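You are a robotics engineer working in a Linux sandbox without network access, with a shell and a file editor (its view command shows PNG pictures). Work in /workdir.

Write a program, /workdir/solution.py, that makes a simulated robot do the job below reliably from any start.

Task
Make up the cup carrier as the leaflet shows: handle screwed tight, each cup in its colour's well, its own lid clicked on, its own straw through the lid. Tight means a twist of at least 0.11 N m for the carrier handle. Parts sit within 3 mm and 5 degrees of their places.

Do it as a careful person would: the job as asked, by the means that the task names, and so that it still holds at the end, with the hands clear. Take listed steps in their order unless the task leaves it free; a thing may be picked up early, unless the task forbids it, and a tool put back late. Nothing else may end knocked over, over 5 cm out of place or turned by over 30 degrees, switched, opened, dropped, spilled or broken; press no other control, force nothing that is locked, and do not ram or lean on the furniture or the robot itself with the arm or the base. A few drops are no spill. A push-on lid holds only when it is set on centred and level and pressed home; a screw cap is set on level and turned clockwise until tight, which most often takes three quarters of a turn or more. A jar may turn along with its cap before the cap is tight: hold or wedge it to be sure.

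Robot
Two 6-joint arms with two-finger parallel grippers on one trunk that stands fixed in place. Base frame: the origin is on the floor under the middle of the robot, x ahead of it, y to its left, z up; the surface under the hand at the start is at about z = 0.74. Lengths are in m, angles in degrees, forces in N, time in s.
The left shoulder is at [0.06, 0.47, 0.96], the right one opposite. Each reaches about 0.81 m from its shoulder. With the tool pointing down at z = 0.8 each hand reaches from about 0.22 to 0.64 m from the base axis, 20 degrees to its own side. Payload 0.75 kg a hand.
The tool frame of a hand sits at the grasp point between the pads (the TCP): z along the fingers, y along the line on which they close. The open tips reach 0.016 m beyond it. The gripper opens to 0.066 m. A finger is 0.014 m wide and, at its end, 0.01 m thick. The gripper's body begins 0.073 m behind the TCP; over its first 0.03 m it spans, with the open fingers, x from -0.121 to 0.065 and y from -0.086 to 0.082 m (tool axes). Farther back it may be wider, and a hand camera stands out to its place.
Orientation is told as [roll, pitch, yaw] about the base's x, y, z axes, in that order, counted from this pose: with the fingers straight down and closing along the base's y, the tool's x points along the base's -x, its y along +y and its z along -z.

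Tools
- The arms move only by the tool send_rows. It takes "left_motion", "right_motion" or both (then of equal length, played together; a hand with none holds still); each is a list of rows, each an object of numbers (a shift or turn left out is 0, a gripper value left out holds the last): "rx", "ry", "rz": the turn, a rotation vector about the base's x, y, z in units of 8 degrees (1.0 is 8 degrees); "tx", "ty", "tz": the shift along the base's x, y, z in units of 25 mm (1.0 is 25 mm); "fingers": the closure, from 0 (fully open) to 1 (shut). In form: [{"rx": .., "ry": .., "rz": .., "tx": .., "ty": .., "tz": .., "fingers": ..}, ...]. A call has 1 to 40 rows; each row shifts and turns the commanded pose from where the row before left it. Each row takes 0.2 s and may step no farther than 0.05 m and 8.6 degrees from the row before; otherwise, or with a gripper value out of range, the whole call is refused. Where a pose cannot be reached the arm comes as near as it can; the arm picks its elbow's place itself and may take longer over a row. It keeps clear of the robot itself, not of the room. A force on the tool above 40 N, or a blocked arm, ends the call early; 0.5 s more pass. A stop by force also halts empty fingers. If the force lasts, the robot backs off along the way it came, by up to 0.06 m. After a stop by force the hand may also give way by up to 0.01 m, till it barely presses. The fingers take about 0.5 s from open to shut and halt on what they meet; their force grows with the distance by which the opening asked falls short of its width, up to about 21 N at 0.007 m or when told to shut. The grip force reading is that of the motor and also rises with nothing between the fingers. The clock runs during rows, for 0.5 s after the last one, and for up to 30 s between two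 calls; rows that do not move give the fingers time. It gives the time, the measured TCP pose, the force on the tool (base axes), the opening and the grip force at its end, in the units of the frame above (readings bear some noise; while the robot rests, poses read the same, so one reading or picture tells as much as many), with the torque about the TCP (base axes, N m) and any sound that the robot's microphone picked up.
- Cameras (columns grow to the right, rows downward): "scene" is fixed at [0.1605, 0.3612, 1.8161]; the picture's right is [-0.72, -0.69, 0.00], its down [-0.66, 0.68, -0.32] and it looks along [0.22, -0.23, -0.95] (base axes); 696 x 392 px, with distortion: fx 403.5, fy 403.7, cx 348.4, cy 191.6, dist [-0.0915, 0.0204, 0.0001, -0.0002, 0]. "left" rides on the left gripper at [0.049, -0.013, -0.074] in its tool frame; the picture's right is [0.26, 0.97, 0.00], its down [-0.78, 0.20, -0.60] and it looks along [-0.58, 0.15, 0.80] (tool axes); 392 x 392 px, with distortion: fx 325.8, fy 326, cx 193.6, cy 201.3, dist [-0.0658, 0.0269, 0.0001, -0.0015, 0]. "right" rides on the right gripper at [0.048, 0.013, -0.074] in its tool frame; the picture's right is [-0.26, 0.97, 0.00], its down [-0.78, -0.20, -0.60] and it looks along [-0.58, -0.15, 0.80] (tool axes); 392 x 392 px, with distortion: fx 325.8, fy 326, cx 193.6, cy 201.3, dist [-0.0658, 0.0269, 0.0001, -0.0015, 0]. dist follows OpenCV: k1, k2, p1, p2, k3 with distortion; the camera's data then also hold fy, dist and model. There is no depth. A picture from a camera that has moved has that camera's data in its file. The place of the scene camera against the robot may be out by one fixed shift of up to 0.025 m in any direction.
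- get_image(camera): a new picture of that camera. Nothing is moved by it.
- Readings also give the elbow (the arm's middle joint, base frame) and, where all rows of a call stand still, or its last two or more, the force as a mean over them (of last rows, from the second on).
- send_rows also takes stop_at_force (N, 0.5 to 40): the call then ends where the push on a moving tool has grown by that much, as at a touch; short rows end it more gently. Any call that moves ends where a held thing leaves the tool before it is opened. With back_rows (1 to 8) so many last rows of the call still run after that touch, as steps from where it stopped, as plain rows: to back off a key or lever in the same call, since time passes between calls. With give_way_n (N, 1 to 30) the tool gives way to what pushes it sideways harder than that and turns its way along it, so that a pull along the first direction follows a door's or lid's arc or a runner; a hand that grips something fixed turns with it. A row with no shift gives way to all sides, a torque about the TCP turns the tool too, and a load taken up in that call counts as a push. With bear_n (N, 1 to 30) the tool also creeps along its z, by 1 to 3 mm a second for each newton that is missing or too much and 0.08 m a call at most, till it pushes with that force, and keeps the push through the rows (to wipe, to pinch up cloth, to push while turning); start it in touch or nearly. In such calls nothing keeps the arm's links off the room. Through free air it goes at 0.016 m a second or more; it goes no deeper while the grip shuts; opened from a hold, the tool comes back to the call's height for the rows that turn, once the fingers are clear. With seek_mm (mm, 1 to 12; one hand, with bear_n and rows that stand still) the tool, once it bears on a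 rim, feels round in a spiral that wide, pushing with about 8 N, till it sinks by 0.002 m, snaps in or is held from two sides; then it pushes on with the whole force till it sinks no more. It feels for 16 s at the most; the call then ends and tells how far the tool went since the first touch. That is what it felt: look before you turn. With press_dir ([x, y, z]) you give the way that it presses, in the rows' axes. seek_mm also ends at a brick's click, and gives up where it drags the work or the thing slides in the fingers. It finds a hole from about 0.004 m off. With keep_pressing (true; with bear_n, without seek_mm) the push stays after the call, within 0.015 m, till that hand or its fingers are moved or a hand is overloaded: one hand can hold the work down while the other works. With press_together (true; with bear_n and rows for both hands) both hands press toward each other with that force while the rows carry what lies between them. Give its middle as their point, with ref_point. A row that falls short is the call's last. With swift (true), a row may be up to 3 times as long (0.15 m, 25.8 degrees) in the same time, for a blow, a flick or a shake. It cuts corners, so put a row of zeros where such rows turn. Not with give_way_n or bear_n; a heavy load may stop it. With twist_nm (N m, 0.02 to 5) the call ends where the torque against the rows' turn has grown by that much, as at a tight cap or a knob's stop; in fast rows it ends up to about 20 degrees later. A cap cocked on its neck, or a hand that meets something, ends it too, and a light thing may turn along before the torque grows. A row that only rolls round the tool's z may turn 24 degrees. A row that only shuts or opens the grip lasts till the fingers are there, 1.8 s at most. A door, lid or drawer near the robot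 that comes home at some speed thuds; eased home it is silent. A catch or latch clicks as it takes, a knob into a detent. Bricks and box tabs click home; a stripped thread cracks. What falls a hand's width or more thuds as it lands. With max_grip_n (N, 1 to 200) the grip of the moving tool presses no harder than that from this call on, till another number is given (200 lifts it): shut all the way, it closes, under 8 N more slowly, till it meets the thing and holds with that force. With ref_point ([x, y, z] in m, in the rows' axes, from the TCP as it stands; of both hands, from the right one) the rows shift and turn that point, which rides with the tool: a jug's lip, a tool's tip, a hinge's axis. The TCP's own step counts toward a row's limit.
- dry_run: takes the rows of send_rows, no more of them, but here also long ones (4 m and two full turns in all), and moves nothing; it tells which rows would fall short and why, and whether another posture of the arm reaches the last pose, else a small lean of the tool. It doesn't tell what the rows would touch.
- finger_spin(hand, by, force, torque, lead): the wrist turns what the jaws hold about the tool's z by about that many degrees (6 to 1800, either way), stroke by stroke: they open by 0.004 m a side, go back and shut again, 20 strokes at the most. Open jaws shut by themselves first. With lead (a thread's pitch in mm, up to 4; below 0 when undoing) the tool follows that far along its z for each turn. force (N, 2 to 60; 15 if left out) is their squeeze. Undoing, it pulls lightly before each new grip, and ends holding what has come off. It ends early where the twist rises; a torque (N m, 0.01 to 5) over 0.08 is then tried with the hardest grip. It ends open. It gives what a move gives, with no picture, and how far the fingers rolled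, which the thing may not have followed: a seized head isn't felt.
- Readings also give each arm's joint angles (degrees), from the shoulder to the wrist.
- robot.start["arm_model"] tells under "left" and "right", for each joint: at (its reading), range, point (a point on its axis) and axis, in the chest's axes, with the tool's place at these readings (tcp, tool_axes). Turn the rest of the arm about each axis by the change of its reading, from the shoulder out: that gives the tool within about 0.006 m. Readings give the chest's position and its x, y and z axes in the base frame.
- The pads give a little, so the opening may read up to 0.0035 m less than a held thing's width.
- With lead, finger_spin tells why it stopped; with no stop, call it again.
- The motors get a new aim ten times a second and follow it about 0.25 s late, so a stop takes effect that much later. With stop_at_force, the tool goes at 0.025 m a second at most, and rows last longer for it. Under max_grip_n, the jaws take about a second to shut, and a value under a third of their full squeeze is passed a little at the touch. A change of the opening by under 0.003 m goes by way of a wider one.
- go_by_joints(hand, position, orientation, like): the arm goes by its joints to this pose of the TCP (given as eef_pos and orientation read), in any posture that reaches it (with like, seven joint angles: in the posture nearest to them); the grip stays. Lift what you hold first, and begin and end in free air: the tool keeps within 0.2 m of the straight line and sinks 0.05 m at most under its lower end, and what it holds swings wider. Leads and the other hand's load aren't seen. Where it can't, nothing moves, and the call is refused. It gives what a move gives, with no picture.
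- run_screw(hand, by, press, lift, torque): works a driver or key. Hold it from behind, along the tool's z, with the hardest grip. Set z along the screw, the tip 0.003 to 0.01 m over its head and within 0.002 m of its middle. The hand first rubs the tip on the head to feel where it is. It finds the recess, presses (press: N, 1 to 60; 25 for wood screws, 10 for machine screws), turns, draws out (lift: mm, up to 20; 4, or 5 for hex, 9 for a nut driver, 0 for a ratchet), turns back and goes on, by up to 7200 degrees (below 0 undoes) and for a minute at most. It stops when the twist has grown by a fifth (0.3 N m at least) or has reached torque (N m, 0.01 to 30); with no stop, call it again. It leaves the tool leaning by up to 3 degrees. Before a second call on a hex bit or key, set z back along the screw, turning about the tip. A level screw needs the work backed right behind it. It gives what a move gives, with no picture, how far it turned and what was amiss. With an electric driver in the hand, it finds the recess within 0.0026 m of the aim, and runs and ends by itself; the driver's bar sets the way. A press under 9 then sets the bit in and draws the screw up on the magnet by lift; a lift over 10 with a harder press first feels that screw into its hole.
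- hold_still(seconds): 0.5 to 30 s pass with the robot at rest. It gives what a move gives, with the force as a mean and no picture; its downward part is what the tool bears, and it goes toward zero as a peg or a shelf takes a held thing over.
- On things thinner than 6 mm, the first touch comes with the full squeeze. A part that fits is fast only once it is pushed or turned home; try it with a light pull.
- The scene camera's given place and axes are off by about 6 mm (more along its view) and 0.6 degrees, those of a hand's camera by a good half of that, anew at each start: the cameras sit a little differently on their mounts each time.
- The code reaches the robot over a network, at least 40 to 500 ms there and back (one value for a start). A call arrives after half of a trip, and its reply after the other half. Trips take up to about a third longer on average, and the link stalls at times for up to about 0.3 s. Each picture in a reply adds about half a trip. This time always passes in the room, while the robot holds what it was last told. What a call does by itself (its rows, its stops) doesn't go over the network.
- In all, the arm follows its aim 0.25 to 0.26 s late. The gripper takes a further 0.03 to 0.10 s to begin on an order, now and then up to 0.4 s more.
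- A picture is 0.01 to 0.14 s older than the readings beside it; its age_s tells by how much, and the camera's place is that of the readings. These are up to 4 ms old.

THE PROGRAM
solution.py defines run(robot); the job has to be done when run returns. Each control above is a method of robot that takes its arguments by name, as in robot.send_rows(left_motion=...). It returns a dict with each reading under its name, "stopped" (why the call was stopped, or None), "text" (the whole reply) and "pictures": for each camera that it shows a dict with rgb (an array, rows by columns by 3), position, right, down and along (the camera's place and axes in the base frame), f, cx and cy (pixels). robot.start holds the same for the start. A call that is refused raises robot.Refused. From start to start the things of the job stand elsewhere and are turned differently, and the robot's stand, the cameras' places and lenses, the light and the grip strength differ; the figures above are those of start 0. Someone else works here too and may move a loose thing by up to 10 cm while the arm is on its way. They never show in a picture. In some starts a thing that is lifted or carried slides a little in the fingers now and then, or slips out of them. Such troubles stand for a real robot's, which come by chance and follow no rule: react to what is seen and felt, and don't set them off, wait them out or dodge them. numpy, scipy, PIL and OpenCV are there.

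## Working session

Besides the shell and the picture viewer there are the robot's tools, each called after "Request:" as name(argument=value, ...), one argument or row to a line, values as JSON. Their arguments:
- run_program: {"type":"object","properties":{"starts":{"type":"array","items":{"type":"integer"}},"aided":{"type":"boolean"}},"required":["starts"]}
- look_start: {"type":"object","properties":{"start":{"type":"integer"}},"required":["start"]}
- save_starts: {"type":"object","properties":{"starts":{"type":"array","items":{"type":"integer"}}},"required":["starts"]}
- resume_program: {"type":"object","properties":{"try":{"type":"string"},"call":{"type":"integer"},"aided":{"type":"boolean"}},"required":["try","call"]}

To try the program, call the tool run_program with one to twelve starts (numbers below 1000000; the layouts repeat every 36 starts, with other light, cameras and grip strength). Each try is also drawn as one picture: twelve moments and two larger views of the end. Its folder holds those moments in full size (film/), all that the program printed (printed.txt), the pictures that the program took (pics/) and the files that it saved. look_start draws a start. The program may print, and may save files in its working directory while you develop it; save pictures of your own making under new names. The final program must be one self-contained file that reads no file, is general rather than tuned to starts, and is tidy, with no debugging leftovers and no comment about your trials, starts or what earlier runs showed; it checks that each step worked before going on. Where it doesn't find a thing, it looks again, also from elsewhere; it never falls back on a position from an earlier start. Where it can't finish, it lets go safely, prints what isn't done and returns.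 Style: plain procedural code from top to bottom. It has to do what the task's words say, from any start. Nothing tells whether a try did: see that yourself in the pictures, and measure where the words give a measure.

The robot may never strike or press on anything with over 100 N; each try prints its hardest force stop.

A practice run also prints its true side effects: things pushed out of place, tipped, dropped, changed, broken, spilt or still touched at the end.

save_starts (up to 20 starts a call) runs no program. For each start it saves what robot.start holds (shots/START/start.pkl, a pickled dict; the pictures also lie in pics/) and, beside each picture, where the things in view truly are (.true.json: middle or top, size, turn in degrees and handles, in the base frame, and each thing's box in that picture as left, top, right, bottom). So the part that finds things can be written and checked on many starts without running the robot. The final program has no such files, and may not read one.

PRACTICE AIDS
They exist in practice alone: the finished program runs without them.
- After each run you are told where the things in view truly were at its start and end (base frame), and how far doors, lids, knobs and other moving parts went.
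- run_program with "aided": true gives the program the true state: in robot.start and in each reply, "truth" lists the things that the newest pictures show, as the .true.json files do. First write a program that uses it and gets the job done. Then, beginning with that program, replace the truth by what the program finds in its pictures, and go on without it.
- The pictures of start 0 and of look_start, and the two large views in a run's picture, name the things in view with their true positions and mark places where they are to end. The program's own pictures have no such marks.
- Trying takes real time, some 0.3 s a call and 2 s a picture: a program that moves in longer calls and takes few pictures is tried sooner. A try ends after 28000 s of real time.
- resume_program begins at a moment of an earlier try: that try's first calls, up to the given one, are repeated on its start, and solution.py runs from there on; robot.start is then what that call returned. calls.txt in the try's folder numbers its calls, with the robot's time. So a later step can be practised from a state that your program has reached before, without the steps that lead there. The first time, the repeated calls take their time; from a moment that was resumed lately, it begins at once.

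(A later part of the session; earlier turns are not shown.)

```bash
cd /workdir; cat src/a_base.py
```

```text
"""Make up the cup carrier: handle, cups, lids and straws, in the leaflet's order.

The joint readings are some degrees off, so one Kalman filter holds the errors of the arms and
cameras together with the poses of all things, and is fed with outlines found in the pictures.
Grasps, views and paths are planned against that model.

Lengths are in m and angles in radians. Poses are 4 x 4 frames; a thing's frame lies at its foot,
with z along its axis. Small motions are 6-vectors: shift, then turn.
"""
import cv2
import numpy as np
from scipy.spatial.transform import Rotation

HANDS = ("left", "right")
OTHER = {"left": "right", "right": "left"}
COLOURS = ("red", "green", "blue")
PLAIN, RED, GREEN, BLUE, WOOD, DARK, RUBBER = range(7)
LABELS = {"red": RED, "green": GREEN, "blue": BLUE}
TABLE = 0.74
DEG = np.pi / 180
UP = np.array([0.0, 0.0, 1.0])

state = {}    # the robot, its last reply and the filter
arms = {}     # per hand: readings, command and the model of the joints' lag
things = {}   # per camera or thing: its parent, its pose on it and its shape
fixtures = {}  # things that are not tracked, but stand in the way
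keep_out = {}  # spaces that the arms stay out of
chance = np.random.default_rng(1)


class Setback(Exception):
    """A step did not work out; the text says which."""


# ---------------------------------------------------------------- frames

inverse = np.linalg.inv


def norm(vectors):
    return np.sqrt((vectors * vectors).sum(-1))


def unit(vectors):
    return vectors / (norm(vectors)[..., None] + 1e-12)


def frame(rotation, position):
    shape = np.broadcast_shapes(np.shape(rotation)[:-2], np.shape(position)[:-1])
    pose = np.zeros(shape + (4, 4))
    pose[..., :3, :3], pose[..., :3, 3], pose[..., 3, 3] = rotation, position, 1
    return pose


def shift(x=0.0, y=0.0, z=0.0):
    return frame(np.eye(3), np.stack(np.broadcast_arrays(x, y, z), -1))


def turn(axis, angle):
    pose = frame(np.eye(3), np.zeros(np.shape(angle) + (3,)))
    i, j = (axis + 1) % 3, (axis + 2) % 3
    pose[..., i, i] = pose[..., j, j] = np.cos(angle)
    pose[..., j, i], pose[..., i, j] = np.sin(angle), -np.sin(angle)
    return pose


def pointing(axis, position):
    """The frame at position whose z is turned onto axis by the shortest way."""
    half = unit(unit(axis) + [1e-6, 0, 1])
    rotation = (2 * half[..., :, None] * half[..., None, :] - np.eye(3)) * [-1, -1, 1]
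    return frame(rotation, position)


def put(pose, points):
    return points @ np.swapaxes(pose[..., :3, :3], -1, -2) + pose[..., None, :3, 3]


def twist(motion):
    return frame(Rotation.from_rotvec(motion[..., 3:]).as_matrix(), motion[..., :3])


def untwist(pose):
    return np.r_[pose[:3, 3], Rotation.from_matrix(pose[:3, :3]).as_rotvec()]


def adjoint(pose):
    """Carries a small motion from the axes of pose into those that pose is given in."""
    matrix = np.zeros((6, 6))
    matrix[:3, :3] = matrix[3:, 3:] = pose[:3, :3]
    matrix[:3, 3:] = np.cross(pose[:3, 3], pose[:3, :3], axis=0)
    return matrix


def spread(metres, degrees, about=np.eye(4)):
    """The covariance of a pose that may shift and turn this much along the axes of about."""
    root = adjoint(about) * np.r_[np.ones(3) * metres, np.ones(3) * degrees * DEG]
    return root @ root.T


# ---------------------------------------------------------------- arms

SHOULDER = {"left": np.array([0.06, 0.47, 0.96]), "right": np.array([0.06, -0.47, 0.96])}
LINKS = [shift(), shift(), shift(0.06, 0, 0.3), shift(), shift(0, 0, 0.3), shift()]
AXES = [2, 1, 1, 2, 1, 2]
WRIST_TO_TCP = 0.1997
LOWEST = np.array([-110, -80, 25, -168, -98, -168]) * DEG
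HIGHEST = np.array([110, 66, 165, 168, 116, 168]) * DEG
OPEN = 0.066


def links(hand, q):
    """The frames of the six joints and of the TCP."""
    frames = [shift(*SHOULDER[hand])]
    for k, (link, axis) in enumerate(zip(LINKS, AXES)):
        frames.append(frames[-1] @ link @ turn(axis, q[..., k]))
    return np.stack(frames[1:] + [frames[-1] @ shift(z=WRIST_TO_TCP)], -3)


def tool(hand, q):
    return links(hand, q)[..., 6, :, :]


def screws(frames):
    """The small motion, in base axes, that each joint gives the tool."""
    axes = frames[np.arange(6), :3, AXES]
    return np.c_[np.cross(frames[:6, :3, 3], axes), axes].T


def moments(frames):
    """Roughly the torque (N m) that the arm's own weight puts on each joint."""
    elbow, wrist, tcp = (frames[k, :3, 3] for k in (2, 4, 6))
    masses = [(2, 8, (frames[1, :3, 3] + elbow) / 2), (3, 9, (elbow + wrist) / 2), (6, 8, (wrist + tcp) / 2)]
    motions = screws(frames)
    return -sum((np.arange(6) < carried_by) * weight * (motions[2] + np.cross(point, UP) @ motions[3:])
                for carried_by, weight, point in masses)


def joints_for(hand, pose, bend):
    """The joint angles for a tool pose, with the wrist bent down (1) or up (-1); NaN out of reach."""
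    wrist = pose[..., :3, 3] - WRIST_TO_TCP * pose[..., :3, 2] - SHOULDER[hand]
    upper, lower, kink = np.hypot(0.06, 0.3), 0.3, np.arctan2(0.06, 0.3)
    cosine = (norm(wrist) ** 2 - upper ** 2 - lower ** 2) / (2 * upper * lower)
    elbow = np.arccos(np.where(np.abs(cosine) < 1, cosine, np.nan))
    waist = np.arctan2(wrist[..., 1], wrist[..., 0])
    shoulder = (np.arctan2(norm(wrist[..., :2]), wrist[..., 2])
                - np.arctan2(lower * np.sin(elbow), upper + lower * np.cos(elbow)))
    rest = turn(1, -shoulder - elbow) @ turn(2, -waist) @ pose
    return np.stack([waist, shoulder - kink, elbow + kink,
                     np.arctan2(bend * rest[..., 1, 2], bend * rest[..., 0, 2]),
                     bend * np.arccos(np.clip(rest[..., 2, 2], -1, 1)),
                     np.arctan2(bend * rest[..., 2, 1], -bend * rest[..., 2, 0])], -1)


def within_limits(hand, q):
    reading = q - state["x"][SLOTS[hand]][:6]
    return ((reading > LOWEST) & (reading < HIGHEST)).all(-1)


# ---------------------------------------------------------------- shapes

def round_part(label, profile, x=0.0, y=0.0, sides=64):
    """A convex part turned from a profile of (height, radius)."""
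    angles = (np.arange(sides) + 0.5) * 2 * np.pi / sides
    points = np.array([[x + r * np.cos(a), y + r * np.sin(a), z] for z, r in profile for a in angles])
    radius, low, high = max(r for _, r in profile), profile[0][0], profile[-1][0]
    return dict(label=label, points=points, centre=shift(x, y, (low + high) / 2),
                size=np.array([radius, radius, (high - low) / 2, radius]))


def box_part(label, length, width, height):
    half = np.array([length, width, height]) / 2
    corners = np.array([[x, y, z] for z in (0, 2) for x in (-1, 1) for y in (-1, 1)])
    return dict(label=label, points=corners * half, centre=shift(z=half[2]), size=np.r_[half, length + width])


def block(x, y, top):
    """A solid that fills the ranges x and y from the floor up to top."""
    return shift(np.mean(x), np.mean(y)), [box_part(DARK, np.ptp(x), np.ptp(y), top)]


BOARD = 0.008       # the thickness of the boards on the table
PLATE = 0.0135      # the carrier's thickness
WELL_TOP = 0.046
STUD_TOP = 0.028
CUP = 0.118
LID = 0.022
STRAW = 0.175
SOCKET = 0.048      # the height of the sockets in which the straws stand
KNOB = 0.18         # the height of the knob's middle on the handle
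WELLS = {colour: 0.0625 * np.array([np.cos(angle * DEG), np.sin(angle * DEG)])
         for colour, angle in zip(COLOURS, (-150, -30, 90))}

# The corners of a finger in the tool's frame, when shut.
FINGER = np.array([[x, y, 0.0157] for x in (-0.0012, 0.0088) for y in (0, 0.00175)]
                  + [[x, y, -0.04] for x in (-0.0204, 0.02) for y in (0.0052, 0.0258)])

SHAPES = {
    "open fingers": [dict(box_part(RUBBER, 0.001, 0.001, 0.001), points=(FINGER + [0, OPEN / 2, 0]) * [1, side, 1]) for side in (1, -1)],
    "carrier": [round_part(WOOD, [(0, 0.0957), (0.002, 0.097), (PLATE, 0.097)])]
    + [round_part(LABELS[c], [(PLATE, 0.029), (WELL_TOP, 0.029)], *WELLS[c]) for c in COLOURS],
    "handle": [round_part(WOOD, [(0.16, 0.0123), (0.165, 0.0162), (0.195, 0.0162), (0.2, 0.0123)], sides=8),
               round_part(DARK, [(0, 0.01), (0.02, 0.01)]),    # the foot mirrors its surroundings and shows no outline
               round_part(PLAIN, [(0.015, 0.005), (0.166, 0.005)])],
    "tray": [box_part(RED, 0.17, 0.14, 0.03)],
}
SOCKETS = {"red": (0.01, 0.005), "green": (0.1, 0.07), "blue": (0.01, 0.075), "handle": (0.1, -0.05)}
RACK = [round_part(PLAIN, [(0, radius), (SOCKET, radius)], *place) for radius, place in zip((0.007, 0.007, 0.007, 0.015), SOCKETS.values())]
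for colour, label in LABELS.items():
    SHAPES[colour + " cup"] = [round_part(label, [(0, 0.0202), (0.113, 0.0245)]),
                               round_part(label, [(0.113, 0.0252), (0.1155, 0.026), (CUP, 0.0252)])]
    SHAPES[colour + " lid"] = [round_part(label, [(0, 0.0289), (0.005, 0.0294), (0.011, 0.029)]),
                               round_part(label, [(0.011, 0.011), (LID, 0.011)])]
    SHAPES[colour + " straw"] = [round_part(label, [(0, 0.004), (STRAW, 0.004)], sides=32)]


def kind(name):
    return name.split()[-1]


def wobble(name, metres, degrees):
    """The covariance of a thing that may have moved about its middle.

    The carrier stays flat on the table, and the facets of the handle's knob may face any way.
    """
    if name == "carrier":
        return spread(np.array([metres, metres, 0.0003]), np.array([0.1, 0.1, degrees]))
    return spread(metres, np.array([degrees, degrees, 15 if name == "handle" else degrees]), SHAPES[name][0]["centre"])


def solids(placed):
    """Stacks the parts of {name: (pose, parts)}; each part counts as a box cut by a cylinder."""
    rows = [(name, index, pose @ part["centre"], part["size"], part["label"])
            for name, (pose, parts) in placed.items() for index, part in enumerate(parts)]
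    names, indices, poses, sizes, labels = (np.array(column) for column in zip(*rows))
    return dict(name=names, index=indices, into=inverse(poses), size=sizes, label=labels)


def distances(bodies, points):
    """The signed distance of each point (columns) from each solid (rows)."""
    into = bodies["into"].astype(np.float32)
    x, y, z = np.abs(into[:, :3, :3] @ points.T.astype(np.float32) + into[:, :3, 3:]).transpose(1, 0, 2)
    half_x, half_y, half_z, radius = bodies["size"].T[:, :, None].astype(np.float32)
    across = np.maximum(np.maximum(x - half_x, y - half_y), np.sqrt(x * x + y * y) - radius)
    along = z - half_z
    return np.sqrt(np.maximum(across, 0) ** 2 + np.maximum(along, 0) ** 2) + np.minimum(np.maximum(across, along), 0)


def ray_hits(bodies, eye, points, margin):
    """Where the rays from eye enter each solid: 1 at the point, infinite where they miss."""
    start = put(bodies["into"], eye[None])
    way = put(bodies["into"], points) - start + 1e-12
    size = bodies["size"][:, None] + margin
    reach = size[..., :3] * np.sign(way)
    a, b = (way[..., :2] ** 2).sum(-1), (way * start)[..., :2].sum(-1)
    square = b * b - a * ((start[..., :2] ** 2).sum(-1) - size[..., 3] ** 2)
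    root = np.sqrt(np.maximum(square, 0))
    enter = np.maximum(((-reach - start) / way).max(-1), (-b - root) / a)
    leave = np.minimum(((reach - start) / way).min(-1), (-b + root) / a)
    return np.where((square > 0) & (enter < leave) & (leave > 0), enter, np.inf)


# ---------------------------------------------------------------- the filter

CAMERAS = ("left camera", "right camera", "scene camera")
SLOTS = {hand: slice(18 * k, 18 * k + 18) for k, hand in enumerate(HANDS)}
SLOTS.update({name: slice(36 + 6 * k, 42 + 6 * k) for k, name in enumerate(CAMERAS + tuple(SHAPES))})
STATES = 36 + 6 * (len(CAMERAS) + len(SHAPES))

# An arm's true angles: its readings + a fixed offset + sag under its weight + slack that comes and goes.
OFFSET = np.array([2, 2, 2, 4, 4, 4]) * DEG
SAG = np.array([0.01, 0.1, 0.1, 0.5, 0.5, 0.01]) * DEG
SLACK = np.array([0.04, 0.04, 0.04, 0.08, 0.08, 0.08]) * DEG


def joint_error(hand, reading):
    offset, sag, slack = state["x"][SLOTS[hand]].reshape(3, 6)
    return offset + sag * moments(links(hand, reading)) + slack


def joints(hand):
    """The arm's true joint angles now."""
    return arms[hand]["reading"] + joint_error(hand, arms[hand]["reading"])


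def readings():
    return {hand: arms[hand]["reading"] for hand in HANDS}


def locate(name, at=None):
    """The pose of a hand, camera or thing at the given readings, and its derivative by the filter's state."""
    derivative = np.zeros((6, STATES))
    if name is None:
        return np.eye(4), derivative
    if name in HANDS:
        reading = (at or readings())[name]
        frames = links(name, reading + joint_error(name, reading))
        motions = screws(frames)
        derivative[:, SLOTS[name]] = np.c_[motions, motions * moments(frames), motions]
        return frames[6], derivative
    parent, derivative = locate(things[name]["parent"], at)
    pose = parent @ things[name]["base"] @ twist(state["x"][SLOTS[name]])
    derivative[:, SLOTS[name]] = adjoint(pose)
    return pose, derivative


def where(name):
    return locate(name)[0]


def attach(name, parent, pose, doubt):
    """From now on name, which is at pose within the covariance doubt, rides on parent."""
    things[name] = dict(parent=parent, base=inverse(where(parent)) @ pose)
    slot = SLOTS[name]
    state["x"][slot] = state["P"][slot] = state["P"][:, slot] = 0
    loosen(name, doubt)


def loosen(name, doubt):
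    state["P"][SLOTS[name], SLOTS[name]] += doubt


def fade_slack(hand, moved):
    kept = 0.95 * np.exp(-moved / 0.7)
    slot = slice(SLOTS[hand].start + 12, SLOTS[hand].stop)
    state["x"][slot] *= kept
    state["P"][slot] *= kept
    state["P"][:, slot] *= kept
    state["P"][slot, slot] += np.diag(SLACK ** 2) * (1 - kept ** 2)


def gain(covariance, derivative, noise):
    """The Kalman gain, and the covariance of the surprise."""
    expected = derivative @ covariance @ derivative.T + noise
    return np.linalg.solve(expected, derivative @ covariance).T, expected


def feed(derivative, surprise, noise):
    """Updates the filter with a measurement."""
    weights, expected = gain(state["P"], derivative, noise)
    state["x"] += weights @ surprise
    state["P"] -= weights @ expected @ weights.T
    for name in present():    # the state holds only small motions
        things[name]["base"] = things[name]["base"] @ twist(state["x"][SLOTS[name]])
        state["x"][SLOTS[name]] = 0


def align(name, pose, metres, degrees):
    """Tells the filter that a thing is at pose, within these doubts along the thing's axes."""
    now, derivative = locate(name)
    feed(adjoint(inverse(now)) @ derivative, untwist(inverse(now) @ pose), spread(metres, degrees))


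def present():
    return [name for name in SHAPES if name in things]


def surroundings(skip=(), more=None):
    """All known things and fixtures, and any more that are given, as solids."""
    placed = {name: (where(name), SHAPES[name]) for name in present()} | fixtures | (more or {})
    return solids({name: entry for name, entry in placed.items() if name not in skip})
```

```bash
cd /workdir; cat src/b_vision.py
```

```text
# ---------------------------------------------------------------- pictures

EDGE_NOISE = 0.5    # px, of one point of an outline
EDGE_BIAS = 0.25    # px, common to all its points
SIZE_BIAS = 0.00025
SHAPE_NOISE = spread(0.0001, 0.05)


def colour_cast(rgb):
    """The logarithm of red and blue over green on the picture's white surfaces."""
    pixels = cv2.resize(rgb, None, fx=0.25, fy=0.25, interpolation=cv2.INTER_AREA).reshape(-1, 3) + 1.0
    tints = np.log(pixels[:, [0, 2]] / pixels[:, [1]])
    tints = tints[(pixels.max(1) > 50) & (np.abs(tints + [0, 0.05]) < 0.25).all(1)]
    if len(tints) < 100:
        return np.zeros(2)
    cast = np.array([np.median(tints[:, 0]), np.percentile(tints[:, 1], 70)])
    for _ in range(5):
        away = norm(tints - cast)
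        cast = np.median(tints[away <= max(0.06, away.min())], 0)
    return cast


def colour_labels(rgb):
    smooth = cv2.GaussianBlur(rgb, (0, 0), 0.6).clip(0) + 4
    redness, blueness = np.log(smooth[..., 0] / smooth[..., 1]), np.log(smooth[..., 2] / smooth[..., 1])
    labels = np.full(redness.shape, PLAIN, np.uint8)
    labels[smooth.max(2) < 42] = DARK
    labels[(redness > 0.17) & (blueness < -0.12)] = WOOD
    labels[(redness > 0.25) & (blueness > 0.09 - 0.8 * redness)] = RED
    labels[(redness < -0.17) & (blueness < -0.1)] = GREEN
    labels[(blueness > 0.22) & (redness < 0.1)] = BLUE
    labels[smooth.max(2) < 20] = DARK
    return labels


def to_pixels(picture, points):
    return points[..., :2] / points[..., 2:] * picture["focal"] + picture["middle"]


def robot_depth(picture):
    """For each pixel, about how far off the robot itself is there; infinite where it does not show."""
    patches, into = [], inverse(picture["pose"])
    angles = np.arange(12) * np.pi / 6
    for hand in HANDS:
        q, gap = picture["at"][hand] + joint_error(hand, picture["at"][hand]), arms[hand]["gap"]
        own = things[picture["camera"]]["parent"] == hand
        for side in (1, -1):
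            corners = put(into @ tool(hand, q), (FINGER + [0, gap / 2, 0]) * [1, side, 1])
            patches += [(0 if own else corners[:, 2].mean() - 0.02, corners)]
        centres, radii = arm_balls(hand, q, gap)
        for centre, radius in zip(put(into, centres), radii):
            if radius > 0.01 and not own:
                ring = put(pointing(centre, centre), np.c_[np.cos(angles), np.sin(angles), 0 * angles] * (1.2 * radius))
                patches.append((centre[2], ring))
    depth = np.full(picture["shape"], np.inf, np.float32)
    for distance, corners in sorted(patches, key=lambda patch: -patch[0]):
        if corners[:, 2].min() > 0.005:
            cv2.fillConvexPoly(depth, cv2.convexHull(to_pixels(picture, corners).round().astype(np.int32)), float(distance))
    return cv2.erode(depth, np.ones((7, 7), np.uint8))


def bare_picture(camera, at):
    """What is known of a picture before it is taken at the given readings."""
    picture = dict(state["lenses"][camera], camera=camera, at=at, pose=locate(camera, at)[0])
    return picture | dict(robot=robot_depth(picture))


def develop(camera, shot):
    """Undistorts and white-balances a shot, and labels its colours."""
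    picture = bare_picture(camera, readings())
    state["casts"][camera].append(colour_cast(shot["rgb"]))
    red, blue = np.median(state["casts"][camera], 0)
    matrix = np.array([[shot["f"], 0, shot["cx"]], [0, shot["fy"], shot["cy"]], [0, 0, 1]])
    maps = cv2.initUndistortRectifyMap(matrix, np.array(shot["dist"]), None, matrix, picture["shape"][::-1], cv2.CV_32FC1)
    balanced = (shot["rgb"] * np.exp([-red, 0, -blue])).astype(np.float32)
    picture["rgb"] = cv2.remap(balanced, *maps, cv2.INTER_CUBIC)
    picture["labels"] = colour_labels(picture["rgb"])
    picture["labels"][(picture["robot"] < np.inf) & (picture["labels"] == PLAIN) | (picture["robot"] == 0)] = DARK
    return picture


def shoot(camera):
    source = camera.split()[0]
    return develop(camera, state["robot"].get_image(camera=source)["pictures"][source])


# ---------------------------------------------------------------- outlines

def in_view(picture, points, border=5):
    pixels = to_pixels(picture, points)
    return (points[..., 2] > 0.03) & ((pixels > border) & (pixels < np.array(picture["shape"][::-1]) - border)).all(-1)


def shows(picture, points):
    """Which points (base frame) lie in the picture and are not hidden by the robot."""
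    seen = put(inverse(picture["pose"]), points)
    shown = in_view(picture, seen)
    columns, rows = to_pixels(picture, seen[shown]).astype(int).T
    shown[shown] = picture["robot"][rows, columns] > seen[shown, 2]
    return shown


def outline(name, pose, picture, others):
    """Points on the visible outline of a thing, in its own frame, with their outward normals and labels."""
    view = inverse(picture["pose"]) @ pose
    found = [(np.zeros((0, 3)), np.zeros((0, 2)), np.zeros(0, int))]
    for index, part in enumerate(SHAPES[name]):
        corners = part["points"]
        seen = put(view, corners)
        flat = (seen[:, :2] / seen[:, 2:].clip(0.02) * picture["focal"]).astype(np.float32)
        ring = cv2.convexHull(flat, returnPoints=False)[:, 0]
        after = np.roll(ring, -1)
        sides = flat[after] - flat[ring]
        ends = np.cumsum(norm(sides) + 1e-6)
        along = np.arange(1.0, ends[-1], max(3, ends[-1] / 250))
        side = np.searchsorted(ends, along)
        back = ((ends[side] - along) / (norm(sides)[side] + 1e-6))[:, None]
        points = corners[ring[side]] * back + corners[after[side]] * (1 - back)
        keep = in_view(picture, put(view, points)) & (np.minimum(seen[ring, 2], seen[after, 2])[side] > 0.02)
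        found.append((points[keep], unit(sides[side, ::-1] * [1, -1])[keep], np.full(keep.sum(), index)))
    points, normals, indices = (np.concatenate(column) for column in zip(*found))
    labels = np.array([part["label"] for part in SHAPES[name]])[indices]
    columns, rows = to_pixels(picture, put(view, points)).round().astype(int).T
    clear = (picture["robot"][rows, columns] > put(view, points)[:, 2]) & (labels != DARK)
    eye, placed = picture["pose"][:3, 3], put(pose, points)
    if kind(name) == "straw" and pose[2, 2] > 0.9:
        clear &= placed[:, 2] > TABLE + SOCKET + 0.005
    beside = placed + np.c_[normals / picture["focal"], 0 * indices] @ picture["pose"][:3, :3].T * 2.5 * norm(placed - eye)[:, None]
    for bodies, own in ((solids({name: (pose, SHAPES[name])}), True), (others, False)):
        foreign = (bodies["index"][:, None] != indices) | (not own)
        hidden = ray_hits(bodies, eye, placed, -0.0005) < 1
        hits = ray_hits(bodies, eye, beside, 0)
        blends = (bodies["label"][:, None] == labels) & (labels != PLAIN) & (hits < np.inf)
        clear &= ~(foreign & (hidden | blends | (hits < 0.97))).any(0)
    return points[clear], normals[clear], labels[clear]


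def find_edges(picture, pixels, normals, labels, reach):
    """Searches along each normal for the edge where the label ends; gives offsets, finds and how much each point counts.

    Points that the robot covers do not count, and those where sheen washes the colour out count less.
    """
    steps = np.arange(-reach - 3, reach + 3.01, 0.5)
    lines = (pixels[:, None] + steps[:, None] * normals[:, None]).astype(np.float32)
    rgb = cv2.remap(picture["rgb"], lines[..., 0], lines[..., 1], cv2.INTER_CUBIC)
    seen = cv2.remap(picture["labels"], lines[..., 0], lines[..., 1], cv2.INTER_NEAREST, borderValue=DARK)
    rgb -= rgb.mean(2, keepdims=True) * np.where(labels == PLAIN, 0, 0.8)[:, None, None]    # shadows count for little
    slope = np.pad(norm(rgb[:, 2:] - rgb[:, :-2]), ((0, 0), (1, 1)))

    def near(values, *offsets):
        return sum(values[:, 6 + k:len(steps) - 6 + k] * 1.0 for k in offsets) / len(offsets)

    mine, dark = seen == labels[:, None], seen == DARK
    ending = np.where(labels[:, None] == PLAIN, near(mine, -3) * 0.6 + near(~mine, 4) * 0.4,
                      np.maximum(near(mine, -1, -2, -3), 0.8 * near(mine, -4, -5, -6)) - near(mine, 4, 5, 6))
    score = ((near(slope, 0) >= near(slope, -1)) & (near(slope, 0) > near(slope, 1)) & (near(slope, 0) > 2.5)
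             & (ending > 0.5) & (near(dark, 4, 5, 6) < 0.5))
    score = score * ending * np.sqrt(near(slope, 0)) * np.exp(-0.5 * (steps[6:-6] / reach) ** 2)
    rows, best = np.arange(len(pixels)), score.argmax(1)
    before, peak, beyond = (slope[rows, best + k] for k in (5, 6, 7))
    offsets = steps[best + 6] + 0.25 * (before - beyond) / np.minimum(before - 2 * peak + beyond, -1e-6)
    found, inner = score[rows, best] > 0, (pixels - 9 * normals)[:, None].astype(np.float32)
    washed = ~found & ~mine[:, -1] & (cv2.remap(picture["labels"], inner, None, cv2.INTER_NEAREST)[:, 0] == labels)
    return offsets, found, ~dark[:, np.abs(steps) < 4].any(1) * np.where(washed | (labels == PLAIN), 0.3, 1)


def edge_derivative(picture, pose, points, normals):
    """How far outline points move along their normals, in px, for a small motion of the thing."""
    view = inverse(picture["pose"]) @ pose
    seen = put(view, points)
    across = normals * picture["focal"] / seen[:, 2:]
    way = np.c_[across, -(across * seen[:, :2]).sum(1) / seen[:, 2]] @ view[:3, :3]
    return np.c_[way, np.cross(points, way)]


def nearness(name, pose, pictures):
    return min(norm((picture["pose"] - pose @ SHAPES[name][0]["centre"])[:3, 3]) for picture in pictures)


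def condense(derivative, misses, weights, distance):
    """Boils many edge points down to six equations of unit noise, allowing for a common bias of the edges."""
    rows = np.c_[np.ones(len(misses)), derivative, misses] * (np.sqrt(weights) / EDGE_NOISE)[:, None]
    bias = np.hypot(EDGE_BIAS, SIZE_BIAS * state["lenses"]["left camera"]["focal"][0] / distance)
    triangle = np.linalg.qr(np.vstack([rows, np.diag([1 / bias] + [0] * 7)]), mode="r")
    return triangle[1:7, 1:7], triangle[1:7, 7]


def fit(name, guess, doubt, pictures, reach):
    """Lays a thing's outline on the edges in the pictures, starting reach px around the guess.

    Gives the pose, its equations, the number of outline points in plain view and the share that fits.
    """
    pose, others, firmness = guess, surroundings([name]), inverse(doubt)
    distance = nearness(name, guess, pictures) if pictures else 1
    for reach in np.r_[np.geomspace(max(reach, 3), 2.5, 2 + int(reach / 4)), 2.5]:
        matches = []
        for picture in pictures:
            points, normals, labels = outline(name, pose, picture, others)
            if len(points):
                pixels = to_pixels(picture, put(inverse(picture["pose"]) @ pose, points))
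                offsets, found, counts = find_edges(picture, pixels, normals, labels, round(2 * reach) / 2)
                matches.append((picture, points, normals, (pixels * normals).sum(1) + offsets, found, counts, labels))
        if not matches:
            return dict(pose=guess, seen=0, share=0.0)
        found, counts, labels = (np.concatenate([match[k] for match in matches]) for k in (4, 5, 6))
        for scale in (reach / 2, reach / 4, max(reach / 8, 0.5)):
            misses = np.concatenate([(to_pixels(picture, put(inverse(picture["pose"]) @ pose, points)) * normals).sum(1) - edges
                                     for picture, points, normals, edges, *_ in matches])
            derivative = np.vstack([edge_derivative(match[0], pose, *match[1:3]) for match in matches])
            weights = found / (1 + (misses / scale) ** 2) * np.where(labels == PLAIN, min(0.7, 5 / reach ** 2), 1)
            matrix, rest = condense(derivative, misses, weights, distance)
            step = -np.linalg.solve(matrix.T @ matrix + firmness, matrix.T @ rest + firmness @ untwist(inverse(guess) @ pose))
            pose, rest, misses = pose @ twist(step), rest + matrix @ step, misses + derivative @ step
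    share = counts @ (found & (np.abs(misses) < np.clip(0.2 / distance, 1, 2))) / max(counts.sum(), 1)
    return dict(pose=pose, matrix=matrix, rest=rest, seen=counts.sum(), share=share)


def observe(name, picture, guess=None, widest=16):
    """Feeds the filter with a thing's outline. True if it is there, False if not, None if it is hidden."""
    picture["pose"], eye_derivative = locate(picture["camera"], picture["at"])
    pose, derivative = locate(name, picture["at"])
    derivative = adjoint(inverse(pose)) @ (derivative - eye_derivative)
    points, normals, _ = outline(name, pose, picture, surroundings([name]))
    if len(points) < 15:
        return None
    doubt = derivative @ state["P"] @ derivative.T + wobble(name, 0.0015, 1)
    moves = edge_derivative(picture, pose, points, normals)
    reach = np.clip(2.5 * np.sqrt(((moves @ doubt) * moves).sum(1).mean()), 3, widest)
    result = fit(name, pose if guess is None else guess, doubt, [picture], reach)
    if result["seen"] < 15:
        return None
    if result["share"] < 0.55:
        return False
    matrix = result["matrix"]
    surprise = -result["rest"] - matrix @ untwist(inverse(result["pose"]) @ pose)
    noise = np.eye(6) + matrix @ SHAPE_NOISE @ matrix.T
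    if guess is None and surprise @ np.linalg.solve(gain(state["P"], matrix @ derivative, noise)[1], surprise) > 30:
        if result["share"] < 0.7 or result["seen"] < 30:
            return None
        loosen(name, wobble(name, 0.003, 1.5))
    feed(matrix @ derivative, surprise, noise)
    return True


def glance(camera):
    """Takes a picture and tells for each known thing what observe made of it."""
    picture = shoot(camera)
    return {name: observe(name, picture) for name in present()}


# ---------------------------------------------------------------- finding things

def occupancy(points, label, pictures):
    """For each point, the share of the pictures that show the label there; other things may hide it."""
    flat = points.reshape(-1, 3).T.astype(np.float32)
    yes, total = np.zeros(flat.shape[1], np.float32), np.full(flat.shape[1], 0.4, np.float32)
    worth = np.array([1, 0.3, 0.3, 0.3, 0.3, 0], np.float32)
    worth[label] = 1
    for picture in pictures:
        into = inverse(picture["pose"]).astype(np.float32)
        x, y, z = into[:3, :3] @ flat + into[:3, 3:]
        z = np.maximum(z, 1e-4)
        column, row = ((part / z * np.float32(focal) + np.float32(middle + 1.5)).clip(0, size + 1).astype(np.int32)
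                       for part, focal, middle, size in zip((x, y), picture["focal"], picture["middle"], picture["shape"][::-1]))
        seen = np.pad(picture["labels"], 1, constant_values=DARK)[row, column]
        yes += seen == label
        total += worth[seen]
    return (yes / total).reshape(points.shape[:-1])


def likeness(name, poses, pictures):
    """How well a thing at each pose fills its colours in the pictures, with none of them around it."""
    parts = [part for part in SHAPES[name] if part["label"] != PLAIN]
    parts = parts if name == "carrier" else parts[:1]
    count, score = 10 if name == "carrier" else 24, 0
    angles = np.arange(count) * 2.4
    for part in parts:
        ways = np.c_[np.cos(angles), np.sin(angles)]
        ways /= np.abs(ways).max(1, keepdims=True) if name == "tray" else 1
        skin = np.c_[ways, np.linspace(-0.9, 0.9, count)] * part["size"][:3]
        around = np.vstack([skin + np.c_[ways, 0 * angles] * 0.007, np.outer([-1, 1, 1, 1], UP) * (part["size"][2] + 0.016)])
        inside = skin * ([0.8, 0.8, 1] if part["size"][0] > 0.01 else [0, 0, 1])
        filled = occupancy(put(poses @ part["centre"], np.vstack([inside, around])), part["label"], pictures)
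        score = score + filled[:, :count].mean(1) - 0.8 * filled[:, count:].mean(1)
    return score / len(parts)


def unexplained(picture, name):
    """The picture without the patches of colour that the other known things account for."""
    labels, pose = picture["labels"].copy(), locate(picture["camera"], picture["at"])[0]
    for other in present():
        for part in SHAPES[other] if other != name else []:
            corners = put(inverse(pose) @ locate(other, picture["at"])[0], part["points"])
            if corners[:, 2].min() > 0.02:
                patch = np.zeros_like(labels)
                cv2.fillConvexPoly(patch, cv2.convexHull(to_pixels(picture, corners).round().astype(np.int32)), 1)
                labels[(cv2.dilate(patch, np.ones((9, 9), np.uint8)) > 0) & (labels == part["label"])] = DARK
    return picture | dict(labels=labels, pose=pose)


def coloured_points(label, pictures, top):
    """Points over the table, up to the height top, at which most pictures show this colour."""
    points = [np.zeros((0, 3))]
    for picture in pictures:
        pixels = np.argwhere(picture["labels"] == label)[:, ::-1]
        if len(pixels) > 20:
            rays = np.c_[(chance.choice(pixels, 6000) - picture["middle"]) / picture["focal"], np.ones(6000)] @ picture["pose"][:3, :3].T
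            lengths = (chance.uniform(TABLE, top, 6000) - picture["pose"][2, 3]) / rays[:, 2]
            points.append((picture["pose"][:3, 3] + rays * lengths[:, None])[lengths > 0.05])
    points = np.vstack(points)
    points = points[((points[:, :2] > (0.15, -0.7)) & (points[:, :2] < (1.0, 0.95))).all(1)]
    points = points[occupancy(points, label, pictures) > 0.55]
    return chance.permutation(points[np.unique((points / 0.003).astype(int), axis=0, return_index=True)[1]])


def candidates(name, pictures):
    """The few poses at which the colours in the pictures suit a thing best."""
    part, flat = SHAPES[name][0], name in ("carrier", "tray")
    height, radius, half = part["centre"][2, 3], part["size"][0], part["size"][2]
    points = coloured_points(part["label"], pictures, TABLE + height + half + (0 if flat else 0.04))[:1500]
    if len(points) == 0:
        return []
    apart = norm(points[:, None] - points)
    first = chance.integers(len(points), size=2500)
    second = ((apart[first] < 2 * part["size"][:3].max()) * chance.random(apart[first].shape)).argmax(1)
    upright = (chance.random(len(first)) < 0.4) | flat
    axes = np.where(upright[:, None], UP, points[first] - points[second] + 1e-6)
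    poses = pointing(axes, (points[first] + points[second]) / 2) @ turn(2, chance.uniform(0, 2 * np.pi, len(first)))
    poses[upright, 2, 3] = TABLE + height + (0 if flat else 0.006)

    def rate(centres):
        """Their likeness, less a penalty for floating or sinking."""
        steep = np.abs(centres[:, 2, 2]).clip(0, 1)
        lowest = centres[:, 2, 3] - steep * height - np.sqrt(1 - steep ** 2) * radius - TABLE
        return likeness(name, centres @ inverse(part["centre"]), pictures) - 8 * (np.abs(lowest - 0.004) - 0.005).clip(0)

    scores = rate(poses)
    best = np.argsort(-scores)[:60]
    poses, scores, each = poses[best], scores[best], np.arange(len(best))
    freedom = np.array([1, 1, 0, 0, 0, 20] if flat else [1, 1, 1, 15, 15, 0])
    for size in (0.01, 0.006, 0.004, 0.002, 0.0015, 0.001):
        steps = chance.normal(0, size, (len(best), 16, 6)) * freedom * (chance.random((len(best), 16, 6)) < 0.6)
        steps[:, 0] = 0
        trials = poses[:, None] @ twist(steps.reshape(-1, 6)).reshape(-1, 16, 4, 4)
        rated = rate(trials.reshape(-1, 4, 4)).reshape(-1, 16)
        poses, scores = trials[each, rated.argmax(1)], rated.max(1)
    distinct = []
    for pose in poses[np.argsort(-scores)]:
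        if all(norm(pose[:3, 3] - other[:3, 3]) > 0.025 for other in distinct):
            distinct.append(pose)
    ends = [np.eye(4)] if flat else [np.eye(4), turn(0, np.pi)]
    guesses = [pose @ end @ inverse(part["centre"]) for pose in distinct[:4] for end in ends]
    if name == "handle":    # the knob alone tells little of where the rod points
        guesses += [pointing(np.array([np.cos(a), np.sin(a), 0.03]), distinct[0][:3, 3]) @ inverse(part["centre"])
                    for a in np.arange(0, 360, 6) * DEG if distinct[0][2, 3] < TABLE + 0.08]
        guesses += [shift(*pose[:3, 3]) @ inverse(part["centre"]) for pose in distinct[:2]]
    return [guess for guess in guesses if guess[2, 2] > -0.7 or kind(name) == "cup"]


def rests(name, pose):
    """Whether a thing at this pose would lie on the table, on a board or on something else."""
    points = put(pose, np.vstack([part["points"] for part in SHAPES[name]]))
    lowest = points[:, 2].min() - TABLE
    return lowest > -0.008 and (lowest < 0.016 or abs(distances(surroundings([name, "leaflet"]), points).min()) < 0.004)


def search(name, pictures):
    """The pose at which the pictures show a thing, or None."""
    pictures = [unexplained(picture, name) for picture in pictures]
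    centre = SHAPES[name][0]["centre"]
    best, best_score = None, 0.55
    for guess in candidates(name, pictures):
        middle = (guess @ centre)[None, :3, 3]
        showing = [picture for picture in pictures if shows(picture, middle)[0]]
        showing = sorted(showing, key=lambda picture: norm(picture["pose"][:3, 3] - middle[0]))[:5]
        pose = fit(name, guess, wobble(name, 0.005, 6), showing, 7)["pose"]
        results = [fit(name, pose, wobble(name, 0.003, 1), [picture], 5) for picture in showing]
        score = sum(result["share"] * result["seen"] for result in results) / (sum(result["seen"] for result in results) + 15)
        if score > best_score and len(showing) > 1 and rests(name, pose):
            best, best_score = pose, score
    return best


def retrace(name, picture, doubt):
    """Like observe, for a thing that may have moved as far as the covariance doubt."""
    pose, bare = locate(name, picture["at"])[0], [unexplained(picture, name)]
    guesses = pose @ twist(chance.multivariate_normal(np.zeros(6), doubt, 2500) * chance.random((2500, 1)))
    guesses = [pose, *guesses[np.argsort(-likeness(name, guesses, bare))[:3]]]
    results = [fit(name, guess, wobble(name, 0.003, 3), bare, 10) for guess in guesses]
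    scores = np.array([result["share"] * result["seen"] / (result["seen"] + 8) for result in results])
    if scores[1:].max() > max(scores[0] + 0.1, 0.6):
        attach(name, things[name]["parent"], results[scores.argmax()]["pose"], wobble(name, 0.004, 3))
        return observe(name, picture)
    return observe(name, picture, results[0]["pose"] if scores[0] > 0.7 else None)
```

```bash
cd /workdir; cat src/c_motion.py
```

```text
# ---------------------------------------------------------------- driving the arms

TOOL_DOWN = np.diag([-1.0, 1.0, -1.0])
# A joint stops short of its command by a constant, a share of its load, its friction, and more friction under load.
LAG = np.array([[0, -0.2, -0.03, 0, -0.04, 0], [0, -0.127, -0.1, -0.38, -0.26, 0],
                [0.13, 0.25, 0.2, 0.17, 0.14, 0.12], [0, 0.071, 0.055, 0.15, 0.05, 0]]).T * DEG
LAG_DOUBT = np.array([[0.1, 0.15, 0.15, 0.1, 0.1, 0.1], [0, 0.03, 0.03, 0.15, 0.15, 0],
                      [0.06, 0.1, 0.1, 0.08, 0.08, 0.06], [0, 0.02, 0.02, 0.05, 0.05, 0]]).T * DEG
SCATTER = np.array([0.08, 0.12, 0.22, 0.2, 0.22, 0.15]) * DEG    # of where a joint stops for one command
STIFFNESS = np.array([60, 265, 227, 20, 80, 15])    # N m / rad


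def note(reply):
    """Takes over the readings of a reply; the tool's pose refines the coarser joint angles."""
    state["reply"] = reply
    state["clicked"] |= any(sound in str(reply.get("heard")) for sound in ("snap", "click"))
    for hand, sign in zip(HANDS, (-1, 1)):
        q = np.array(reply[hand + "_joint angles"])[[0, 1, 3, 4, 5, 6]] * [sign, 1, 1, sign, 1, sign] * DEG
        frames = links(hand, q)
        rotation = Rotation.from_euler("xyz", reply[hand + "_orientation"], degrees=True).as_matrix() @ TOOL_DOWN
        miss = untwist(inverse(frames[6]) @ frame(rotation, reply[hand + "_eef_pos"]))
        trust = np.repeat([3.0, 1.0], 3)
        motions = adjoint(inverse(frames[6])) @ screws(frames) * trust[:, None]
        q += np.linalg.solve(motions.T @ motions + np.eye(6), motions.T @ (miss * trust))
        moved = norm(q - arms[hand].get("reading", q))
        if moved > 0.05 * DEG:
            fade_slack(hand, moved)
        arms[hand].update(reading=q, gap=reply[hand + "_finger_gap"])
    return reply


def lag_terms(hand, reading, direction):
    loads = moments(links(hand, reading))
    return np.c_[np.ones(6), loads, direction * np.ones(6), direction * np.abs(loads)]


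def command_for(hand, reading, direction):
    """The pose to command so that joints that move in this direction stop at reading."""
    return tool(hand, reading + (arms[hand]["lag"] * lag_terms(hand, reading, direction)).sum(1))


def learn_lag(hand, wanted, direction):
    """Corrects the lag model of the joints that have clearly moved."""
    arm = arms[hand]
    terms = lag_terms(hand, wanted, direction)
    for joint in np.flatnonzero(direction):
        arm["lag doubt"][joint, 0, 0] += (0.025 * DEG) ** 2
        weights, expected = gain(arm["lag doubt"][joint], terms[[joint]], SCATTER[joint] ** 2)
        arm["lag"][joint] += weights[:, 0] * np.clip(wanted[joint] - arm["reading"][joint], -0.6 * DEG, 0.6 * DEG)
        arm["lag doubt"][joint] -= weights @ expected @ weights.T


def send(hand, poses, **options):
    """Leads the commanded pose through poses, one row or more each; gives the reason if it was stopped."""
    arm, rows = arms[hand], []
    for pose in poses:
        step = np.r_[(pose - arm["command"])[:3, 3] / 0.025, untwist(pose @ inverse(arm["command"]))[3:] / (8 * DEG)]
        count = int(max(norm(step[:3]) / 1.9, norm(step[3:]) / 1.05)) + 1
        rows += [dict(zip(("tx", "ty", "tz", "rx", "ry", "rz"), (step / count).tolist()))] * count
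        arm["command"] = pose
    for first in range(0, len(rows), 40):
        reply = note(state["robot"].send_rows(**{hand + "_motion": rows[first:first + 40]}, **options))
        if reply["stopped"]:
            arm.update(command=command_for(hand, arm["reading"], 0), in_step=False)
            return reply["stopped"]
    return None


def restate_command(hand):
    """In free air, commands a pose outright, for the rows that follow to count from."""
    arm = arms[hand]
    arm.update(command=command_for(hand, arm["reading"], 0), in_step=True)
    orientation = Rotation.from_matrix(arm["command"][:3, :3] @ TOOL_DOWN).as_euler("xyz", degrees=True)
    try:
        note(state["robot"].go_by_joints(hand=hand, position=arm["command"][:3, 3].tolist(), orientation=orientation.tolist(),
                                         like=state["reply"][hand + "_joint angles"]))
    except state["robot"].Refused:
        arm["in_step"] = False


def follow(hand, path, free=True, **options):
    """Moves through true joint angles, one set a row, and leaves the joints resting amid their friction."""
    wanted = np.array([q - joint_error(hand, q - state["x"][SLOTS[hand]][:6]) for q in path])
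    steps = np.diff(np.vstack([arms[hand]["reading"], wanted]), axis=0)
    directions = np.clip(steps / (0.03 * DEG), -1, 1)
    late = np.sign(steps[-3:].sum(0)) * (np.abs(steps[-3:].sum(0)) > 0.04 * DEG)
    commands = [command_for(hand, q, direction) for q, direction in zip(wanted[:-1], directions)]
    stopped = send(hand, commands + [command_for(hand, wanted[-1], late)] * 3 + [command_for(hand, wanted[-1], 0)], **options)
    if stopped and not options:
        raise Setback(f"the {hand} arm was stopped: {stopped}")
    if free and not stopped:
        learn_lag(hand, wanted[-1], late * (np.abs(steps[-3:].sum(0)) > 2 * SCATTER))
    return stopped


def eased(count):
    """count steps from 0 to 1 that start and end gently."""
    speeds = np.minimum(np.minimum(np.arange(count), np.arange(count)[::-1]) + 0.5, 2)
    return np.cumsum(speeds) / speeds.sum()


def trace(hand, poses):
    """The joint angles for a series of tool poses, in the arm's present posture."""
    now = joints(hand)
    path = joints_for(hand, poses, np.sign(now[4]))
    if np.isnan(path).any() or np.abs(np.diff(np.vstack([now, path]), axis=0)).max() > 30 * DEG:
        raise Setback(f"the {hand} arm cannot reach")
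    return path


def glide(hand, goal, step=0.012, **options):
    """Moves the tool in a straight line."""
    start = where(hand)
    way = untwist(inverse(start) @ goal)
    count = int(max(norm(way[:3]) / step, norm(way[3:]) / (4 * DEG)) * 1.2 + 1.5)
    return follow(hand, trace(hand, start @ twist(eased(count)[:, None] * way)), **options)


def set_fingers(hand, gap):
    """Opens the fingers to gap, or with gap 0 shuts them with their full force."""
    note(state["robot"].send_rows(**{hand + "_motion": [dict(fingers=float(np.clip(1 - gap / OPEN, 0, 1)))] * 2}))


# ---------------------------------------------------------------- keeping clear

CLOSE = 0.008    # the room wanted at a working pose
WIDE = 0.028     # the room kept on the way
# Balls (x, y, z, radius) in the tool's frame. Those at the fingertips are too small, as these may come closer.
FINGER_BALLS = np.array([[x, y, z, r] for xs, y, z, r in [
    ((-1, 5), 5, 11, -2), ((-1, 6), 6, 1, 1), ((-4, 8), 8, -11, 4), ((-7, 9), 11, -25, 7),
    ((-11, 11), 16, -42, 12), ((-15, 15), 17, -60, 14)] for x in xs]) / 1000
PALM_BALLS = np.array([[x, y, -88, 18] for x in (-22, 12) for y in range(-69, 70, 23)] + [
    [-10, 0, -125, 36], [51, -13, -83, 20], [35, -10, -105, 18], [-95, 0, -117, 31], [-62, 0, -120, 28],
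    [0, 0, -165, 42], [0, 0, -200, 42]]) / 1000
ARM_SHARES = np.linspace(0, 0.8, 5)[:, None]
ARM_RADII = np.repeat([0.06, 0.045, 0.038], [1, 4, 5])


def load(hand):
    """The name of what the hand holds, or None."""
    return next((name for name in present() if things[name]["parent"] == hand), None)


def thing_balls(name):
    """Small balls that line a thing's surface."""
    balls = []
    for part in SHAPES[name]:
        radius, half = part["size"][0], part["size"][2]
        angles = np.linspace(0, 2 * np.pi, 8 if radius > 0.007 else 1, endpoint=False)
        for z in np.linspace(0.004 - half, half - 0.004, int(half / 0.011) + 1):
            balls += [[(radius - 0.004) * np.cos(a), (radius - 0.004) * np.sin(a), part["centre"][2, 3] + z, 0.004] for a in angles]
    return np.array(balls)


def hand_balls(hand, pose, gap):
    """The centres and radii of balls that cover a hand."""
    balls = np.vstack([FINGER_BALLS, FINGER_BALLS * [1, -1, 1, 1], PALM_BALLS * [1, 1 if hand == "left" else -1, 1, 1]])
    opening = np.outer(np.repeat([0.5, -0.5, 0], [len(FINGER_BALLS)] * 2 + [len(PALM_BALLS)]), [0, 1, 0])
    return put(pose, balls[:, :3] + np.asarray(gap)[..., None, None] * opening), balls[:, 3]


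def arm_balls(hand, q, gap):
    """The same for the whole arm; the upper arm and forearm come last."""
    frames = links(hand, q)
    centres, radii = hand_balls(hand, frames[..., 6, :, :], gap)
    shoulder, elbow, wrist = (frames[..., k, None, :3, 3] for k in (1, 2, 4))
    return (np.concatenate([centres, shoulder + (elbow - shoulder) * ARM_SHARES, elbow + (wrist - elbow) * ARM_SHARES], -2),
            np.r_[radii, ARM_RADII])


def ball_gaps(first, first_radii, second, second_radii):
    """The least distance between two sets of balls."""
    squares = (first ** 2).sum(-1)[..., :, None] + (second ** 2).sum(-1)[..., None, :] - 2 * first @ np.swapaxes(second, -1, -2)
    return (np.sqrt(np.abs(squares)) - first_radii[:, None] - second_radii).min((-1, -2))


def obstacles(hand, skip=(), other_arm=True):
    """What a hand has to keep clear of, and the balls of its load."""
    held, other = load(hand), OTHER[hand]
    scene = dict(solids=surroundings([held, *skip], keep_out), load=np.zeros((0, 4)), arm=None)
    if held and held not in skip:
        scene["load"] = thing_balls(held)
        scene["load"][:, :3] = put(inverse(where(hand)) @ where(held), scene["load"][:, :3])
    if other_arm:
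        centres, radii = arm_balls(other, np.array([joints(other), *arms[other]["plans"]]), arms[other]["gap"])
        scene["arm"] = centres.reshape(-1, 3), np.tile(radii, len(centres))
    return scene


def room(hand, q, scene, gap=None):
    """The distance from the arm and its load to the nearest obstacle, for each row of joint angles."""
    gap = np.broadcast_to(arms[hand]["gap"] if gap is None else gap, len(q))
    if len(q) > 100:
        return np.concatenate([room(hand, q[k:k + 100], scene, gap[k:k + 100]) for k in range(0, len(q), 100)])
    centres, radii = arm_balls(hand, q, gap)
    own = ball_gaps(centres[:, :-12], radii[:-12], centres[:, -10:], radii[-10:]) + 0.015
    carried = put(tool(hand, q), scene["load"][:, :3])
    over_table = carried[..., 0].min(1, initial=np.inf) - state["front edge"]    # so that what slips stays on it
    centres, radii = np.concatenate([centres, carried], 1), np.r_[radii, scene["load"][:, 3]]
    nearest = distances(scene["solids"], centres.reshape(-1, 3)).min(0).reshape(centres.shape[:2])
    least = np.min([(np.minimum(nearest, centres[..., 2] - TABLE) - radii).min(1), own, over_table], 0)
    return np.minimum(least, ball_gaps(centres, radii, *scene["arm"])) if scene["arm"] else least


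# ---------------------------------------------------------------- paths

LEVERS = np.array([0.5, 0.5, 0.4, 0.15, 0.22, 0.1])    # m of the hand's travel for a joint's radian


def route(hand, goal):
    """Joint angles between which straight moves lead clear of everything to goal."""
    scene, ends = obstacles(hand), np.array([joints(hand), goal])
    at_ends = room(hand, ends, scene)

    def advance(start, end):
        """How far the way is clear from start to end, and whether that is all of it."""
        line = np.linspace(start, end, int(norm((end - start) * LEVERS) / 0.015) + 2)
        needed = (at_ends - 0.002 + 0.1 * norm((line[:, None] - ends) * LEVERS)).min(1).clip(None, WIDE)
        blocked = np.flatnonzero(room(hand, line, scene) < needed)
        return (line[max(blocked[0] - 2, 0)], False) if len(blocked) else (end, True)

    def grow(tree, target):
        branch = min(tree, key=lambda branch: norm((branch[-1] - target) * LEVERS))
        reached, arrived = advance(branch[-1], target)
        tree.append(branch + [reached])
        return arrived

    trees = [[[ends[0]]], [[ends[1]]]]
    joined = grow(trees[0], goal)
    for attempt in range(500):
        if joined:
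            break
        tree, opposite = trees[attempt % 2], trees[1 - attempt % 2]
        raised = np.array([0, -0.2, -0.2, 0, 0, 0]) + chance.normal(0, 0.2 + min(attempt / 150, 0.6), 6) * [0.6, 0.6, 0.6, 1, 1, 1]
        middle = ends[attempt % 2] + (ends[1 - attempt % 2] - ends[attempt % 2]) * chance.random() ** 2
        offset = state["x"][SLOTS[hand]][:6]
        grow(tree, np.clip(middle + raised, LOWEST + offset, HIGHEST + offset))
        joined = grow(opposite, tree[-1][-1])
    if not joined:
        raise Setback(f"no clear way for the {hand} arm")
    path = trees[0][-1][:-1] + trees[1][-1][::-1]
    for _ in range(25 if len(path) > 2 else 0):
        first, second = np.sort(chance.choice(len(path) - 1, 2, replace=False))
        cut = [path[k] + (path[k + 1] - path[k]) * chance.random() for k in (first, second)]
        if advance(*cut)[1]:
            path = path[:first + 1] + cut + path[second + 1:]
    corners = [path[0]]
    while len(path) > 1:
        path = path[next((k for k in range(len(path) - 1, 1, -1) if advance(path[0], path[k])[1]), 1):]
        corners.append(path[0])
    return corners


def travel(hand, goal):
    """Takes the arm to true joint angles, round whatever is in the way."""
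    for _ in range(3):
        if not arms[hand]["in_step"]:
            restate_command(hand)
        corners, path = route(hand, goal), []
        for start, end in zip(corners, corners[1:]):
            poses = tool(hand, np.linspace(start, end, 11))
            steps = np.array([untwist(step) for step in inverse(poses[:-1]) @ poses[1:]])
            rows = max(norm(steps[:, :3]).max() / 0.035, norm(steps[:, 3:]).max() / (7.5 * DEG), np.abs(end - start).max() / (100 * DEG))
            path += list(start + eased(int(10 * rows) + 3)[:, None] * (end - start))
        follow(hand, path)
        if np.abs(joints(hand) - goal).max() < 5 * DEG:
            return
    raise Setback(f"the {hand} arm does not get to its goal")


def park(hand):
    """Moves an arm up and to its own side."""
    goal = np.array([5, -35, 115, 0, 85, 0]) * DEG
    if norm((joints(hand) - goal) * LEVERS) > 0.05:
        travel(hand, goal)


# ---------------------------------------------------------------- choosing views

def offset_derivative(name, base, key, at=None):
    """How the filter's state moves name against base at the frame key; tilts count as at 5 cm."""
    derivative = adjoint(inverse(key)) @ (locate(name, at)[1] - locate(base, at)[1])
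    return derivative * np.array([1, 1, 0.5, 0.05, 0.05, 0])[:, None]


def doubt_of(derivative, covariance):
    return np.sqrt(np.trace(derivative @ covariance @ derivative.T))


def foresee(hand, q, names):
    """The filter's covariance as a picture of these things from the joint angles q would leave it."""
    picture = bare_picture(hand + " camera", readings() | {hand: q - joint_error(hand, q)})
    eye_derivative, covariance = locate(picture["camera"], picture["at"])[1], state["P"]
    for name in names:
        pose, derivative = locate(name, picture["at"])
        points, normals, labels = outline(name, pose, picture, surroundings([name]))
        weights = np.where(labels == PLAIN, 0.2, 0.6)
        if weights.sum() > 12:
            matrix, _ = condense(edge_derivative(picture, pose, points, normals), 0 * weights, weights, nearness(name, pose, [picture]))
            weights, expected = gain(covariance, matrix @ adjoint(inverse(pose)) @ (derivative - eye_derivative),
                                     np.eye(6) + matrix @ SHAPE_NOISE @ matrix.T)
            covariance = covariance - weights @ expected @ weights.T
    return covariance


def viewpoints(hand, target, near, far, count=1500):
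    """Clear joint angles from which the hand's camera faces target, the handiest first."""
    ways = unit(chance.normal(size=(count, 3)))
    ways[:, 2] = np.abs(ways[:, 2])
    eyes = pointing(-ways, target + ways * chance.uniform(near, far, (count, 1))) @ turn(2, chance.uniform(0, 2 * np.pi, count))
    q = joints_for(hand, eyes @ inverse(things[hand + " camera"]["base"]), 1)
    q = q[within_limits(hand, q) & (q[:, 4] > 15 * DEG) & (np.abs(q[:, 3]) < 120 * DEG)]
    q = q[room(hand, q, obstacles(hand)) > WIDE] if len(q) else q
    return q[np.argsort(norm((q - joints(hand)) * LEVERS))]


def go_to_view(hand, target, names, derivative, near=0.13, far=0.35):
    """Takes the hand's camera to where seeing these things tells most about derivative. False if nowhere."""
    views = viewpoints(hand, target, near, far)
    views = views[np.unique((np.linspace(0, 0.99, 36) ** 2 * len(views)).astype(int))] if len(views) else views
    costs = [doubt_of(derivative, foresee(hand, q, names)) * (1 + 0.3 * norm((q - joints(hand)) * LEVERS)) for q in views]
    for best in np.argsort(costs)[:3]:
        try:
            travel(hand, views[best])
            return True
        except Setback:
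            continue
    return False
```

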